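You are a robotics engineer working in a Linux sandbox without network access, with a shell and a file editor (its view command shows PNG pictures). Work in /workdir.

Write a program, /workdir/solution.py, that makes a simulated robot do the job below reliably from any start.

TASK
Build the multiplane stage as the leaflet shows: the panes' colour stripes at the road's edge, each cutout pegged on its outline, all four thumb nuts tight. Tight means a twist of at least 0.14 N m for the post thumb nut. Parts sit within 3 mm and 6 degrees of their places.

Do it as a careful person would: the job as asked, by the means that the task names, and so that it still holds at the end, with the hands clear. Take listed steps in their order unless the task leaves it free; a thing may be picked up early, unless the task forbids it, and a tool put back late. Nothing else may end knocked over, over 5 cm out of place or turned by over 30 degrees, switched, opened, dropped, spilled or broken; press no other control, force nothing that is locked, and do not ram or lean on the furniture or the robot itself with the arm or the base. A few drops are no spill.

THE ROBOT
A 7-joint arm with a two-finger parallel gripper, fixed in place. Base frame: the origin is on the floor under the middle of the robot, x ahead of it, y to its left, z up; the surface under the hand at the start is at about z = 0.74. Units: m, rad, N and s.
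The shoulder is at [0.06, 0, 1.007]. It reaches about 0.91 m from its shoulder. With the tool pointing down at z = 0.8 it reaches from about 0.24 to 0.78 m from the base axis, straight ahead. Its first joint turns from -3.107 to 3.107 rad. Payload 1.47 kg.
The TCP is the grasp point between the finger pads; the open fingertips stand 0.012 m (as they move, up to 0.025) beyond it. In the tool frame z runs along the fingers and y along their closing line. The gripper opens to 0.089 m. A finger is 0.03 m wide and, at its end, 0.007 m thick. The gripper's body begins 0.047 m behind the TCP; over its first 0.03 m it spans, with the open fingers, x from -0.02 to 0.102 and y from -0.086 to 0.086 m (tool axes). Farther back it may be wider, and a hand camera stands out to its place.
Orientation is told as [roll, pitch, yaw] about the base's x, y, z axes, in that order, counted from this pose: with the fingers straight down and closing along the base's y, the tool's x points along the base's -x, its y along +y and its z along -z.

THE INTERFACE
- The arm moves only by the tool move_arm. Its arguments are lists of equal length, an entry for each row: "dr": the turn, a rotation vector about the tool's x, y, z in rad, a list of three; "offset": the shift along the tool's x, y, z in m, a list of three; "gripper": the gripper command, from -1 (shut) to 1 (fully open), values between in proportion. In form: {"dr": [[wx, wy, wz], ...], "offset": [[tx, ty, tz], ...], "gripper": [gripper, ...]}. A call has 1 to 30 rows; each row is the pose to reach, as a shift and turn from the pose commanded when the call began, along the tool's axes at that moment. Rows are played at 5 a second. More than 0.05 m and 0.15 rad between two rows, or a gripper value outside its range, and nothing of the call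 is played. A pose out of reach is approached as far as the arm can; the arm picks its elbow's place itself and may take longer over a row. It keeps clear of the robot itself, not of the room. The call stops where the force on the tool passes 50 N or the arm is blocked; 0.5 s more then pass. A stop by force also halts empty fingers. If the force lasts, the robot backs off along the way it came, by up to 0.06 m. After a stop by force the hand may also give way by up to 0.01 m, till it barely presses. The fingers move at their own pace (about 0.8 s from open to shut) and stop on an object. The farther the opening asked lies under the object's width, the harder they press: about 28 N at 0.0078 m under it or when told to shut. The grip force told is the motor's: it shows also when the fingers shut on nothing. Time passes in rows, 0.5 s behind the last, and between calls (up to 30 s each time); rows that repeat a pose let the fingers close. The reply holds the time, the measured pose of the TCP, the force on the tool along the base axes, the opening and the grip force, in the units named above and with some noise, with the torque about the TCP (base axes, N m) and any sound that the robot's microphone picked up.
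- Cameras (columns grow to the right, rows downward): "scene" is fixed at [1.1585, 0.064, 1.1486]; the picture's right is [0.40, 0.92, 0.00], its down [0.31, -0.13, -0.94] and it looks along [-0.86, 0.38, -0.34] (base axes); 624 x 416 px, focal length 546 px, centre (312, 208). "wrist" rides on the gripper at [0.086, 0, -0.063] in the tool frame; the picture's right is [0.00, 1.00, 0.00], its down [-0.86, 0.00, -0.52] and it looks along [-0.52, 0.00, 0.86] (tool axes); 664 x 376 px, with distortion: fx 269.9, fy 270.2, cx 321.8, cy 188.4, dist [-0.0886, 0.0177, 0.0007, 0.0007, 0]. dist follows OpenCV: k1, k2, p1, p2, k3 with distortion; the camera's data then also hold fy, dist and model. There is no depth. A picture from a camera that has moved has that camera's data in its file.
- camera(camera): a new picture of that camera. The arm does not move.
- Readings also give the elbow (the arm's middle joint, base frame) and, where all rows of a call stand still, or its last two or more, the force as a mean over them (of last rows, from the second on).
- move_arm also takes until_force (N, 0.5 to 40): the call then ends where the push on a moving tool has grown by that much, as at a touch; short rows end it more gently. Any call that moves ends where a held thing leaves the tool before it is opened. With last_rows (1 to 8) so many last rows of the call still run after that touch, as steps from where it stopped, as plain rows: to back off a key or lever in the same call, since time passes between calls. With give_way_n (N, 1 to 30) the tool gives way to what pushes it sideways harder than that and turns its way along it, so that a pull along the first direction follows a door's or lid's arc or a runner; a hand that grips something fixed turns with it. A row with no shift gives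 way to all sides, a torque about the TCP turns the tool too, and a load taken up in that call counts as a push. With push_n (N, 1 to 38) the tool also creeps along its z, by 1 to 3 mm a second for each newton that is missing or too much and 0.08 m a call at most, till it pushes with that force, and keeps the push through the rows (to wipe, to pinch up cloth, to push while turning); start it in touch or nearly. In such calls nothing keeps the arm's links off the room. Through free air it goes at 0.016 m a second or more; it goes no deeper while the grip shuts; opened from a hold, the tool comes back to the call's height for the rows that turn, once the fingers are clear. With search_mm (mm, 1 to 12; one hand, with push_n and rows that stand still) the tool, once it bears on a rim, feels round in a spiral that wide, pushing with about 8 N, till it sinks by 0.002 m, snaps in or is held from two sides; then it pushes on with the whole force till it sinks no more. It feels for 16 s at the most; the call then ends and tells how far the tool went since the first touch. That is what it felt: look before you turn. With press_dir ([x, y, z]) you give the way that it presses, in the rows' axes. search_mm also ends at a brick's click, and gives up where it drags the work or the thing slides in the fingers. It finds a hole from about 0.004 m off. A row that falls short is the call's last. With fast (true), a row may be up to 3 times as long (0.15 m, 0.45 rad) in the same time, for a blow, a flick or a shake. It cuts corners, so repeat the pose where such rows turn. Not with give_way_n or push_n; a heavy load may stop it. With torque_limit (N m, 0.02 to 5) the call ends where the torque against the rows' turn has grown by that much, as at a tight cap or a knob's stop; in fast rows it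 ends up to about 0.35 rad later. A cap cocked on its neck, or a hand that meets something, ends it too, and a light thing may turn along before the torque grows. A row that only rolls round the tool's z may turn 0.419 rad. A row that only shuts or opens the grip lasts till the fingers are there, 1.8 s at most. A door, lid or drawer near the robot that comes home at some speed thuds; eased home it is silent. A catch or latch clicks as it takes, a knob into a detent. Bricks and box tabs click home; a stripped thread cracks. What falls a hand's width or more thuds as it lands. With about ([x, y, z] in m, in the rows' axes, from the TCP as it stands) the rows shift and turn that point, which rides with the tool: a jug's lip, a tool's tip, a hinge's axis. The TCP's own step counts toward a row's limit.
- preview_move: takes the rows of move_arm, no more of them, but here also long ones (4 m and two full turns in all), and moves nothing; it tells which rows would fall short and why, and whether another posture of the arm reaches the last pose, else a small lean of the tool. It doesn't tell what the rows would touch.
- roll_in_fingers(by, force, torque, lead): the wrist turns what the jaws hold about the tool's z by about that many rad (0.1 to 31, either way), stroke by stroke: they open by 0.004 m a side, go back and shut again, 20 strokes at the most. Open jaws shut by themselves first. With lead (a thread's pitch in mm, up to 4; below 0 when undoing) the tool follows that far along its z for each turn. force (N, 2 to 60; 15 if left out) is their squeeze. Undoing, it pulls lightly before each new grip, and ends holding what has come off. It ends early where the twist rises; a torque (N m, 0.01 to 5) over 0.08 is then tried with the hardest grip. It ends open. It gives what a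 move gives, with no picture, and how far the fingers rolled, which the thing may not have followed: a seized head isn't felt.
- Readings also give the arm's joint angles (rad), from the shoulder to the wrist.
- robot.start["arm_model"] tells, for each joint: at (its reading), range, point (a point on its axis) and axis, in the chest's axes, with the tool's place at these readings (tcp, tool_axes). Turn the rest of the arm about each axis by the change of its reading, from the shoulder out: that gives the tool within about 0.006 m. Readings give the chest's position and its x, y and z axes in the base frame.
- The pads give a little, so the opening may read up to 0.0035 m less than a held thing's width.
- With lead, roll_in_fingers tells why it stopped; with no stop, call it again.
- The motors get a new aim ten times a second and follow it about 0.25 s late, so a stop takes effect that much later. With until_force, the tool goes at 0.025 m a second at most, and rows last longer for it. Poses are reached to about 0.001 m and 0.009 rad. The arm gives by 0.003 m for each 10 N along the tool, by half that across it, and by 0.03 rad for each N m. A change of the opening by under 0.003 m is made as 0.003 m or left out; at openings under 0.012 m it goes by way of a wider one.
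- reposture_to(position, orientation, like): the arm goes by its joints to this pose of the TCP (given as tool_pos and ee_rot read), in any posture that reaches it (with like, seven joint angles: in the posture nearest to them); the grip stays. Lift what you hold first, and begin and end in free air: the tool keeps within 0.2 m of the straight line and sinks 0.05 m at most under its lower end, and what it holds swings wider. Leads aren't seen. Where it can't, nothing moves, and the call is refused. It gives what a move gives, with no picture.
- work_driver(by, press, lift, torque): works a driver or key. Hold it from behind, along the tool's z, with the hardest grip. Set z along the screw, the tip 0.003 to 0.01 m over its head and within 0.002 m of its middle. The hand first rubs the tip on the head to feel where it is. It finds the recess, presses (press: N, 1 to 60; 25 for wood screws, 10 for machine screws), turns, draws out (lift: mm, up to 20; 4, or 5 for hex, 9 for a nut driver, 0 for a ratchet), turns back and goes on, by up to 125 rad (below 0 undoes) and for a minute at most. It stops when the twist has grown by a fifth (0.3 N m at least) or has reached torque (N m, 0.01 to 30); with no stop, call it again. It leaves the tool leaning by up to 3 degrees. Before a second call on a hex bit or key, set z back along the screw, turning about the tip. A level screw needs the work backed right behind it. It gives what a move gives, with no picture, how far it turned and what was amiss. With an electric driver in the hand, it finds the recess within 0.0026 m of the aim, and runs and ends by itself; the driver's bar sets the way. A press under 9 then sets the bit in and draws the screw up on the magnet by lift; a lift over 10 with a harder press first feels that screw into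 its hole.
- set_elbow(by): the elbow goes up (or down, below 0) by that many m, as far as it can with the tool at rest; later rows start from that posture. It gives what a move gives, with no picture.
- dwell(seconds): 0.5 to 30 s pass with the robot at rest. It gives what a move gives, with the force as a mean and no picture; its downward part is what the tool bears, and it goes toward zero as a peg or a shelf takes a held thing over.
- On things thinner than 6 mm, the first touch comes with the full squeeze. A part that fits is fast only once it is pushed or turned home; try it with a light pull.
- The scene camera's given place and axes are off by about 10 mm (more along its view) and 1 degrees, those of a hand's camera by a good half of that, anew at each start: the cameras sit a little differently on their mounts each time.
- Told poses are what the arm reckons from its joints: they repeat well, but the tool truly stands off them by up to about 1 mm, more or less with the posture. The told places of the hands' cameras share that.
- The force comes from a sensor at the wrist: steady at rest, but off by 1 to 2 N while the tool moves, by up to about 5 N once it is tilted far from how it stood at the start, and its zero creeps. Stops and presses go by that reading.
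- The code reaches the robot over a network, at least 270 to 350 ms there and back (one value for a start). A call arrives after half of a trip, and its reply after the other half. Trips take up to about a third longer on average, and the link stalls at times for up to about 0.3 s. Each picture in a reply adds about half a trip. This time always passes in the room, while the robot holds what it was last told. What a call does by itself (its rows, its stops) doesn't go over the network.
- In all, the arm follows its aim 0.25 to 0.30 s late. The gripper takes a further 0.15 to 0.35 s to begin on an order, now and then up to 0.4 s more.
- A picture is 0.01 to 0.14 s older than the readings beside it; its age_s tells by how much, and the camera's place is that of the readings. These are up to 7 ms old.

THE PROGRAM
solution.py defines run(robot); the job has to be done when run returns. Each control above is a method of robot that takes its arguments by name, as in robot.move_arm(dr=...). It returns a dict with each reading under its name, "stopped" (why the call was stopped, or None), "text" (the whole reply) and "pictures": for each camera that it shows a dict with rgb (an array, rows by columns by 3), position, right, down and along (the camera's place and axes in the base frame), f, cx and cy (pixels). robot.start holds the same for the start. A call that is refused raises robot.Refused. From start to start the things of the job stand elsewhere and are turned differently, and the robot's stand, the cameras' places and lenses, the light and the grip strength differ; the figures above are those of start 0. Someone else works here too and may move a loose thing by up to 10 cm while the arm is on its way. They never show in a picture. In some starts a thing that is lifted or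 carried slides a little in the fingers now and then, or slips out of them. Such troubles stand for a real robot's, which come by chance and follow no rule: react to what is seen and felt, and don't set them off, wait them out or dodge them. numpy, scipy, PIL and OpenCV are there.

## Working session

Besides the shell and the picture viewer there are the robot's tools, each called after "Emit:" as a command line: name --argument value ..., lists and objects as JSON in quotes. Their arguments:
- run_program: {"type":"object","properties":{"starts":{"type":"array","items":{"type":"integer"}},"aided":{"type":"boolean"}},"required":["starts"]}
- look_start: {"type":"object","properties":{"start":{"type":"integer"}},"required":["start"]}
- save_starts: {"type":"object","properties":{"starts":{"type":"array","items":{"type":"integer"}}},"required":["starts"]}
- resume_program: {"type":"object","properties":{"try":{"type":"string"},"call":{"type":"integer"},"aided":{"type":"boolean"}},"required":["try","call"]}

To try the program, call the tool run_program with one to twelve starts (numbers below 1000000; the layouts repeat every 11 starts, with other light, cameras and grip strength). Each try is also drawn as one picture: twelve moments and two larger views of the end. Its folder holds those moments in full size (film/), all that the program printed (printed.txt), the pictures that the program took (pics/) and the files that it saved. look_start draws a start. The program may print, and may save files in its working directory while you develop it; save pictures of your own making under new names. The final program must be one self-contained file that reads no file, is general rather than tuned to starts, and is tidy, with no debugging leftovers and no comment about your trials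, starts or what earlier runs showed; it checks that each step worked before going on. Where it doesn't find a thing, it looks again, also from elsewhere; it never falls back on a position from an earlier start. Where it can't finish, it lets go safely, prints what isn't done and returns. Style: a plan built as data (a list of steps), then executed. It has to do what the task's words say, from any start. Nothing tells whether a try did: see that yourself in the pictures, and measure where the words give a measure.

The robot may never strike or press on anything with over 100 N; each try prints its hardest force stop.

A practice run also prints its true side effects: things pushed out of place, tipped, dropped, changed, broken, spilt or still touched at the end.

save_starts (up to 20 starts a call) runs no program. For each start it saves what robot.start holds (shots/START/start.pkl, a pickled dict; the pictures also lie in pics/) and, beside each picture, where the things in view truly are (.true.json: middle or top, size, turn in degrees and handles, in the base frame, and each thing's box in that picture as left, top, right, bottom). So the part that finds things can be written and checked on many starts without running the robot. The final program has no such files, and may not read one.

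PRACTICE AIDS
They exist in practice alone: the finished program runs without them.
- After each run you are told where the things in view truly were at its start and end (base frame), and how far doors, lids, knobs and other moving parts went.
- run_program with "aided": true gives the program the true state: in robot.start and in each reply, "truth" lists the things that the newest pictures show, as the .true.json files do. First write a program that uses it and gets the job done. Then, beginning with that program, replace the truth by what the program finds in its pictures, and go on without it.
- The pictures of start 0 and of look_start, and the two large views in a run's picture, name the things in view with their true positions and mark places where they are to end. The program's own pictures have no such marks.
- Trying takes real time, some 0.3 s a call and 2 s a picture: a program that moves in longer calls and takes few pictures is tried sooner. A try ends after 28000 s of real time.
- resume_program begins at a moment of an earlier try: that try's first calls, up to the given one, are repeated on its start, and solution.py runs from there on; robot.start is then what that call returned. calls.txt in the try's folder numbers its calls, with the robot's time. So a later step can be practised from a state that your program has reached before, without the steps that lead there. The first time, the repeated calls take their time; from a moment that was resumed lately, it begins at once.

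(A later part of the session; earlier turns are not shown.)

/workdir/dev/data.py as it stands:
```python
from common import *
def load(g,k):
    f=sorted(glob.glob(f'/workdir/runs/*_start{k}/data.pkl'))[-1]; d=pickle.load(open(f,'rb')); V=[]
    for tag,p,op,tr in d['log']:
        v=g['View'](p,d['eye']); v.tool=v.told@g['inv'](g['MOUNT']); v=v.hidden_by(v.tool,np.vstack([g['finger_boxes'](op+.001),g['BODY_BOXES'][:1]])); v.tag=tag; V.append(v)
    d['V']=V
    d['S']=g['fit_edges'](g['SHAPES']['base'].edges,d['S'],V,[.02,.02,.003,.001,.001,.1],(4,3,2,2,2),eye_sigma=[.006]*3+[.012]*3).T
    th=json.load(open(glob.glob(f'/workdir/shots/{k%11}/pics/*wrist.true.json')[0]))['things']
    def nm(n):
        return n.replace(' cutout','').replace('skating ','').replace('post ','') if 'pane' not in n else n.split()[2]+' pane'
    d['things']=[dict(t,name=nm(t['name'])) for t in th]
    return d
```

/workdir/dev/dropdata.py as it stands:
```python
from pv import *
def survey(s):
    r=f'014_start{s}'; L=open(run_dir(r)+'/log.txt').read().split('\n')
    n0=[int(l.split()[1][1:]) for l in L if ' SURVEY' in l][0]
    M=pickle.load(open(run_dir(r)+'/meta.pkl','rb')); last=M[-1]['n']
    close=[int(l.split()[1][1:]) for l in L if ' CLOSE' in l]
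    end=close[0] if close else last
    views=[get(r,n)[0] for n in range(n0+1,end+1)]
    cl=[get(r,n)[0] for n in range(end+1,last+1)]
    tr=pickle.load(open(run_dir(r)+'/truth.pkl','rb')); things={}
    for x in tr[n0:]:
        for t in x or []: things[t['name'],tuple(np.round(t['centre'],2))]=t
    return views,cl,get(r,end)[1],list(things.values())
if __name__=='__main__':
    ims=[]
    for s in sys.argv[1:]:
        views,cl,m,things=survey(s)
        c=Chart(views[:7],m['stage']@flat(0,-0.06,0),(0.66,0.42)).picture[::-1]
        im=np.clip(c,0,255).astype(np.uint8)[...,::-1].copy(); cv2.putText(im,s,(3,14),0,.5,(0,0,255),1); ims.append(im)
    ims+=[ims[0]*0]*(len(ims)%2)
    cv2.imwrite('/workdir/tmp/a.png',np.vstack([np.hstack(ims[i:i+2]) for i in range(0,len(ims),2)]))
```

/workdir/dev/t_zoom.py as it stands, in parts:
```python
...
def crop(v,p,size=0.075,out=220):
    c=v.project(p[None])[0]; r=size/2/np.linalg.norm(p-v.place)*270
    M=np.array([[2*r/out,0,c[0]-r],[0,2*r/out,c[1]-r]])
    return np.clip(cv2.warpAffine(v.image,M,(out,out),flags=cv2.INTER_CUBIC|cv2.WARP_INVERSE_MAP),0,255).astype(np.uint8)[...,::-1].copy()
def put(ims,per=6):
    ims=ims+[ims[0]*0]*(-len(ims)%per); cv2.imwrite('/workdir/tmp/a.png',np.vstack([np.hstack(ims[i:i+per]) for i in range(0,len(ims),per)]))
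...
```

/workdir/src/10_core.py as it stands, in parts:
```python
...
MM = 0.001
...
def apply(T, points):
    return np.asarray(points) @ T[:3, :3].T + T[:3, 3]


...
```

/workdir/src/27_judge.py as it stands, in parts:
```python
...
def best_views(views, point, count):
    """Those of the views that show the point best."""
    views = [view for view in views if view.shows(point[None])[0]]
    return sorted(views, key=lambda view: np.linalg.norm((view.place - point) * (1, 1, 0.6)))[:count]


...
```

```bash
cd /workdir/dev; cat t_zoom.py t_sur.py t_plan.py x5.py | cut -c1-220
```

```text
from dropdata import *
def crop(v,p,size=0.075,out=220):
    c=v.project(p[None])[0]; r=size/2/np.linalg.norm(p-v.place)*270
    M=np.array([[2*r/out,0,c[0]-r],[0,2*r/out,c[1]-r]])
    return np.clip(cv2.warpAffine(v.image,M,(out,out),flags=cv2.INTER_CUBIC|cv2.WARP_INVERSE_MAP),0,255).astype(np.uint8)[...,::-1].copy()
def put(ims,per=6):
    ims=ims+[ims[0]*0]*(-len(ims)%per); cv2.imwrite('/workdir/tmp/a.png',np.vstack([np.hstack(ims[i:i+per]) for i in range(0,len(ims),per)]))
if __name__=='__main__':
    ims=[]
    for s,p,n,size in [(56,(20,-263,-11),2,.06),(57,(67,-85,4),2,.075),(63,(-60,-66,13),2,.075),(57,(22,-122,0),2,.045),(58,(-55,105,-7),1,.07),(60,(1,-174,1),1,.075),(60,(-63,-78,0),1,.045),(62,(-72,-98,0),1,.045),(65,(
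        v,c,m,th=survey(s); P=apply(m['stage'],np.array(p)*MM)
        for w in best_views(v+c,P,n): ims.append(crop(w,P,size))
    put(ims)
from data import *
import time
g=src(); globals().update(g)
def centre(sh,T): return apply(T,(0,0,0.005 if sh.kind=='pane' else -sh.height/2))
for k in map(int,sys.argv[1:]):
    d=load(g,k); t=time.time(); V=[v for v in d['V'] if v.tag=='survey']
    frame=d['S']@flat(.04,-.07,0); se=Search(V,frame,(1.15,.6))
    ch=se.chart(.75); P=apply(inv(d['S']),ch.points); m=(abs(P[...,0])<.33)&(P[...,1]<.07)&(P[...,1]>-.2)&ch.shown
    mat=np.median(ch.colours[m],0); 
    for v in d['V']: v.image*=np.float32(334/mat.sum())
    se=Search(V,frame,(1.15,.6)); res={}; line=[]; taken=[]
    for name,sh in sorted(SHAPES.items(),key=lambda i:-i[1].radius):
        if name=='base': continue
        n={'riser':2,'nut':4}.get(sh.kind,1)
        top={'pane':[.760],'cutout':[.765,.757],'nut':[.762]}.get(sh.kind,[MAT_Z+sh.height,TABLE_Z+sh.height])
        tr=[t_ for t_ in d['things'] if t_['name']==name]; fs=[]
        for f in pick_out(se,sh,n,top,taken):
            taken.append((sh,f.T)); t_=min(tr,key=lambda t_:np.linalg.norm(centre(sh,f.T)-t_['centre'])); e=np.linalg.norm(centre(sh,f.T)-t_['centre'])
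            fs.append((f.merit,f.score,0,e,f.T,tilt_of(f.T)/DEG-t_['tilt'],wrap((yaw_of(f.T)-t_['yaw']*DEG)*sh.folds)/DEG/max(sh.folds,1)))
        res[name]=[f[4] for f in fs]
        line.append(name[:5]+':'+','.join('%d'%(f[0]*100)+('' if sh.kind=='nut' or (f[3]<.0035 and abs(f[5])<4.5 and (abs(f[6])<4 or name=='sun')) else '!(%d,%d,%d)'%(f[3]*1000,f[5],f[6])) for i,f in enumerate(fs))+'?'*(
    print(k,round(time.time()-t),' '.join(line),flush=True)
    pickle.dump((res,mat),open(f'/workdir/tmp/sur{k}.pkl','wb'))
from data import *
import time
g=src(); globals().update(g)
def desc(gr): w=gr.way; return 'g%d,%d/%d l%d d%.0f'%(w[0].point[0]*1000,w[0].point[1]*1000,w[0].angle/DEG,round(w[2]/DEG),w[3]*1000)+(' gap7' if w.gap<.01 else '')+''.join(' %s%d'%(n,round(x)) for n,x in (('sh',w.shift*
for k in map(int,sys.argv[1:]):
    d=load(g,k); res,mat=pickle.load(open(f'/workdir/tmp/sur{k}.pkl','rb')); V=[v for v in d['V'] if v.tag=='survey']
    for v in V: v.image*=np.float32(334/mat.sum())
    w=World(d['S']); w.parts=[Part(SHAPES[n],T) for n,Ts in res.items() for T in Ts]
    se=Search(V,d['S']@flat(.04,-.07,0),(1.15,.6)); w.chart_ground(se)
    cv2.imwrite(f'/workdir/tmp/g{k}.png',((w.ground[:,2].reshape(200,-1)-.74)*14000)[::-1].astype(np.uint8))
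    t0=time.time(); out=[]
    def xy(T): return None if T is None else '(%d,%d)'%tuple(apply(inv(w.stage),T[:3,3])[:2]*1000)
    def fetch(p,step,later):
        t=time.time(); c,gr=choose_grip(w,p)
        if gr is None: out.append(step.part+' IMPOSSIBLE '+xy(p.T)); return
        T=choose_rest(w,p,gr.holds[0],gr.width,step,later); out.append('%s %s FETCH %.1f %s -> %s [%.0fs]'%(step.part[:6],xy(p.T),c,desc(gr),xy(T),time.time()-t))
        if T is not None: p.T=T
    for p in w.loose:
        i=[s.part for s in PLAN].index(p.shape.name)
        if i and np.linalg.norm(p.T[:2,3]-w.stage[:2,3])<0.2:
            later=w.after(PLAN[:i])
            if not choose_grip(later,p,PLAN[i],limit=EASY)[1]: fetch(p,PLAN[i],later)
    out.append('|')
    for step in PLAN:
        ps=[p for p in w.loose if p.shape.name==step.part]
        (c,gr),p=min(((choose_grip(w,p,step,limit=12),p) for p in ps),key=lambda x:x[0][0])
        if c>EASY and (gr is None or choose_grip(w,p,limit=c-4)[1]):
            fetch(p,step,w); c,gr=choose_grip(w,p,step)
        if c>3.5: out.append('%s: %.1f %s'%(step.part[:6],c,gr and desc(gr)))
        p.seat=seat_of(step); w.move_stage(w.stage)
    print('L',k%11,'%.0fs'%(time.time()-t0),'; '.join(out),flush=True)


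def run(robot):
    camera = robot.camera
    class R:
        def __getattr__(s, k): return getattr(robot, k)
        def camera(s, **k):
            r = camera(**k); _B.setdefault("truth", []).append(r.get("truth")); pickle.dump(_B["truth"], open("truth.pkl", "wb")); return r
    b = Builder(R()); dev_start(b); arm = b.arm
    rng = np.random.default_rng(int(robot.start["pictures"]["wrist"]["rgb"][::7, ::7].sum()))
    b.first_survey(); w = b.world
    nb = int(rng.choice([0, 2, 5, 7]))
    try:
        for step in PLAN[:nb]:
            b.carry_out(step)
    except Trouble as t:
        log("TROUBLE", t)
    kinds = list(rng.permutation(["riser", "riser", "cutout", "cutout", "nut", "nut"])) + ["pane"]
    dropped = []
    for kind in kinds:
        ps = [p for p in w.loose if p.shape.kind == kind]
        for k in rng.permutation(len(ps))[:3]:
            part = ps[k]; step = b.outlook(part)[0]
            grip = choose_grip(w, part, step, limit=6)[1]
            if grip: break
        else: continue
        try:
            b.take(part, grip)
            cost, yaw = Site(w, part, w.stage @ seat_of(step), UNDER_WAY).seating(b.hold, arm.opening, entry_of(step))
            goal = b.aloft(raised(w.stage @ seat_of(step) @ flat(0, 0, 0, yaw), entry_of(step) + 0.012) @ inv(b.hold))
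            way = [arm.aim]
            for T in map(b.aloft, between(arm.aim, goal, b.hold[:3, 3])): way += between(way[-1], T, step=0.049, turn=0.148)
            way = way[1:27]; r = int(rng.integers(-2, max(1, len(way) - 3)))
            if r < 0:
                way = [arm.aim] * 3; r = 0
            way = way[:r + 4]
            rows = [inv(arm.aim) @ T for T in way]
            g = float(2 * (arm.opening + 0.012) / FULL_OPENING - 1)
            arm.adopt(robot.move_arm(dr=[rotvec(x).tolist() for x in rows], offset=[x[:3, 3].tolist() for x in rows], gripper=[-1.0 if i < r else g for i in range(len(rows))]))
            arm.width = arm.opening
            log("DROPPED", part.shape.name, r, len(way), inv(w.stage) @ arm.T @ b.hold)
        except Trouble as t:
            log("TROUBLE", t)
            if arm.opening > 3 * MM and b.held: arm.set_opening(arm.opening + 0.012)
        b.held = None; w.parts.remove(part); dropped.append(part.shape.name)
        try: b.rise()
        except Trouble: pass
    arm.width = FULL_OPENING
    log("SURVEY"); n0 = len(_B["truth"])
    for places, turn in SURVEY: b.look_round(places, turn)
    things = {}
    for tr in _B["truth"][n0:]:
        for t in tr or []:
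            things[t["name"], tuple(np.round(t["centre"], 2))] = t
    for t in things.values():
        c = np.array(t["centre"])
        if any(x in t["name"] for x in ("riser", "cutout", "pane", "nut")) and c[2] > 0.7 and not any(
                np.linalg.norm(p.T[:2, 3] - c[:2]) < 0.008 and p.shape.name.split()[0].replace("thumb", "nut") in t["name"] for p in w.parts):
            log("CLOSE", t["name"], (apply(inv(w.stage), c) * 1000), t["yaw"], t["tilt"], t["size"])
            for turn in (-130, -50):
                try: b.look_at(c, yaw_of(w.stage) + turn * DEG, 0.19)
                except Trouble as e: log("TROUBLE", e)
    print(nb, dropped)
```

```bash
cd /workdir/dev; cat data.py; cat > t_a.py <<'E'
from t_zoom import *
ims=[]
for s,p,n,size in [(57,(22,-122,0),3,.04),(60,(-63,-78,0),3,.04),(62,(-72,-98,0),3,.04),(61,(141,-19,0),3,.04),(56,(20,-263,-11),3,.06),(58,(-55,105,-7),3,.07)]:
    v,c,m,th=survey(s); P=apply(m['stage'],np.array(p)*MM)
    for w in best_views(v+c,P,n): ims.append(crop(w,P,size,200))
put(ims)
E
python t_a.py
```

```text
from common import *
def load(g,k):
    f=sorted(glob.glob(f'/workdir/runs/*_start{k}/data.pkl'))[-1]; d=pickle.load(open(f,'rb')); V=[]
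    for tag,p,op,tr in d['log']:
        v=g['View'](p,d['eye']); v.tool=v.told@g['inv'](g['MOUNT']); v=v.hidden_by(v.tool,np.vstack([g['finger_boxes'](op+.001),g['BODY_BOXES'][:1]])); v.tag=tag; V.append(v)
    d['V']=V
    d['S']=g['fit_edges'](g['SHAPES']['base'].edges,d['S'],V,[.02,.02,.003,.001,.001,.1],(4,3,2,2,2),eye_sigma=[.006]*3+[.012]*3).T
    th=json.load(open(glob.glob(f'/workdir/shots/{k%11}/pics/*wrist.true.json')[0]))['things']
    def nm(n):
        return n.replace(' cutout','').replace('skating ','').replace('post ','') if 'pane' not in n else n.split()[2]+' pane'
    d['things']=[dict(t,name=nm(t['name'])) for t in th]
    return d
```

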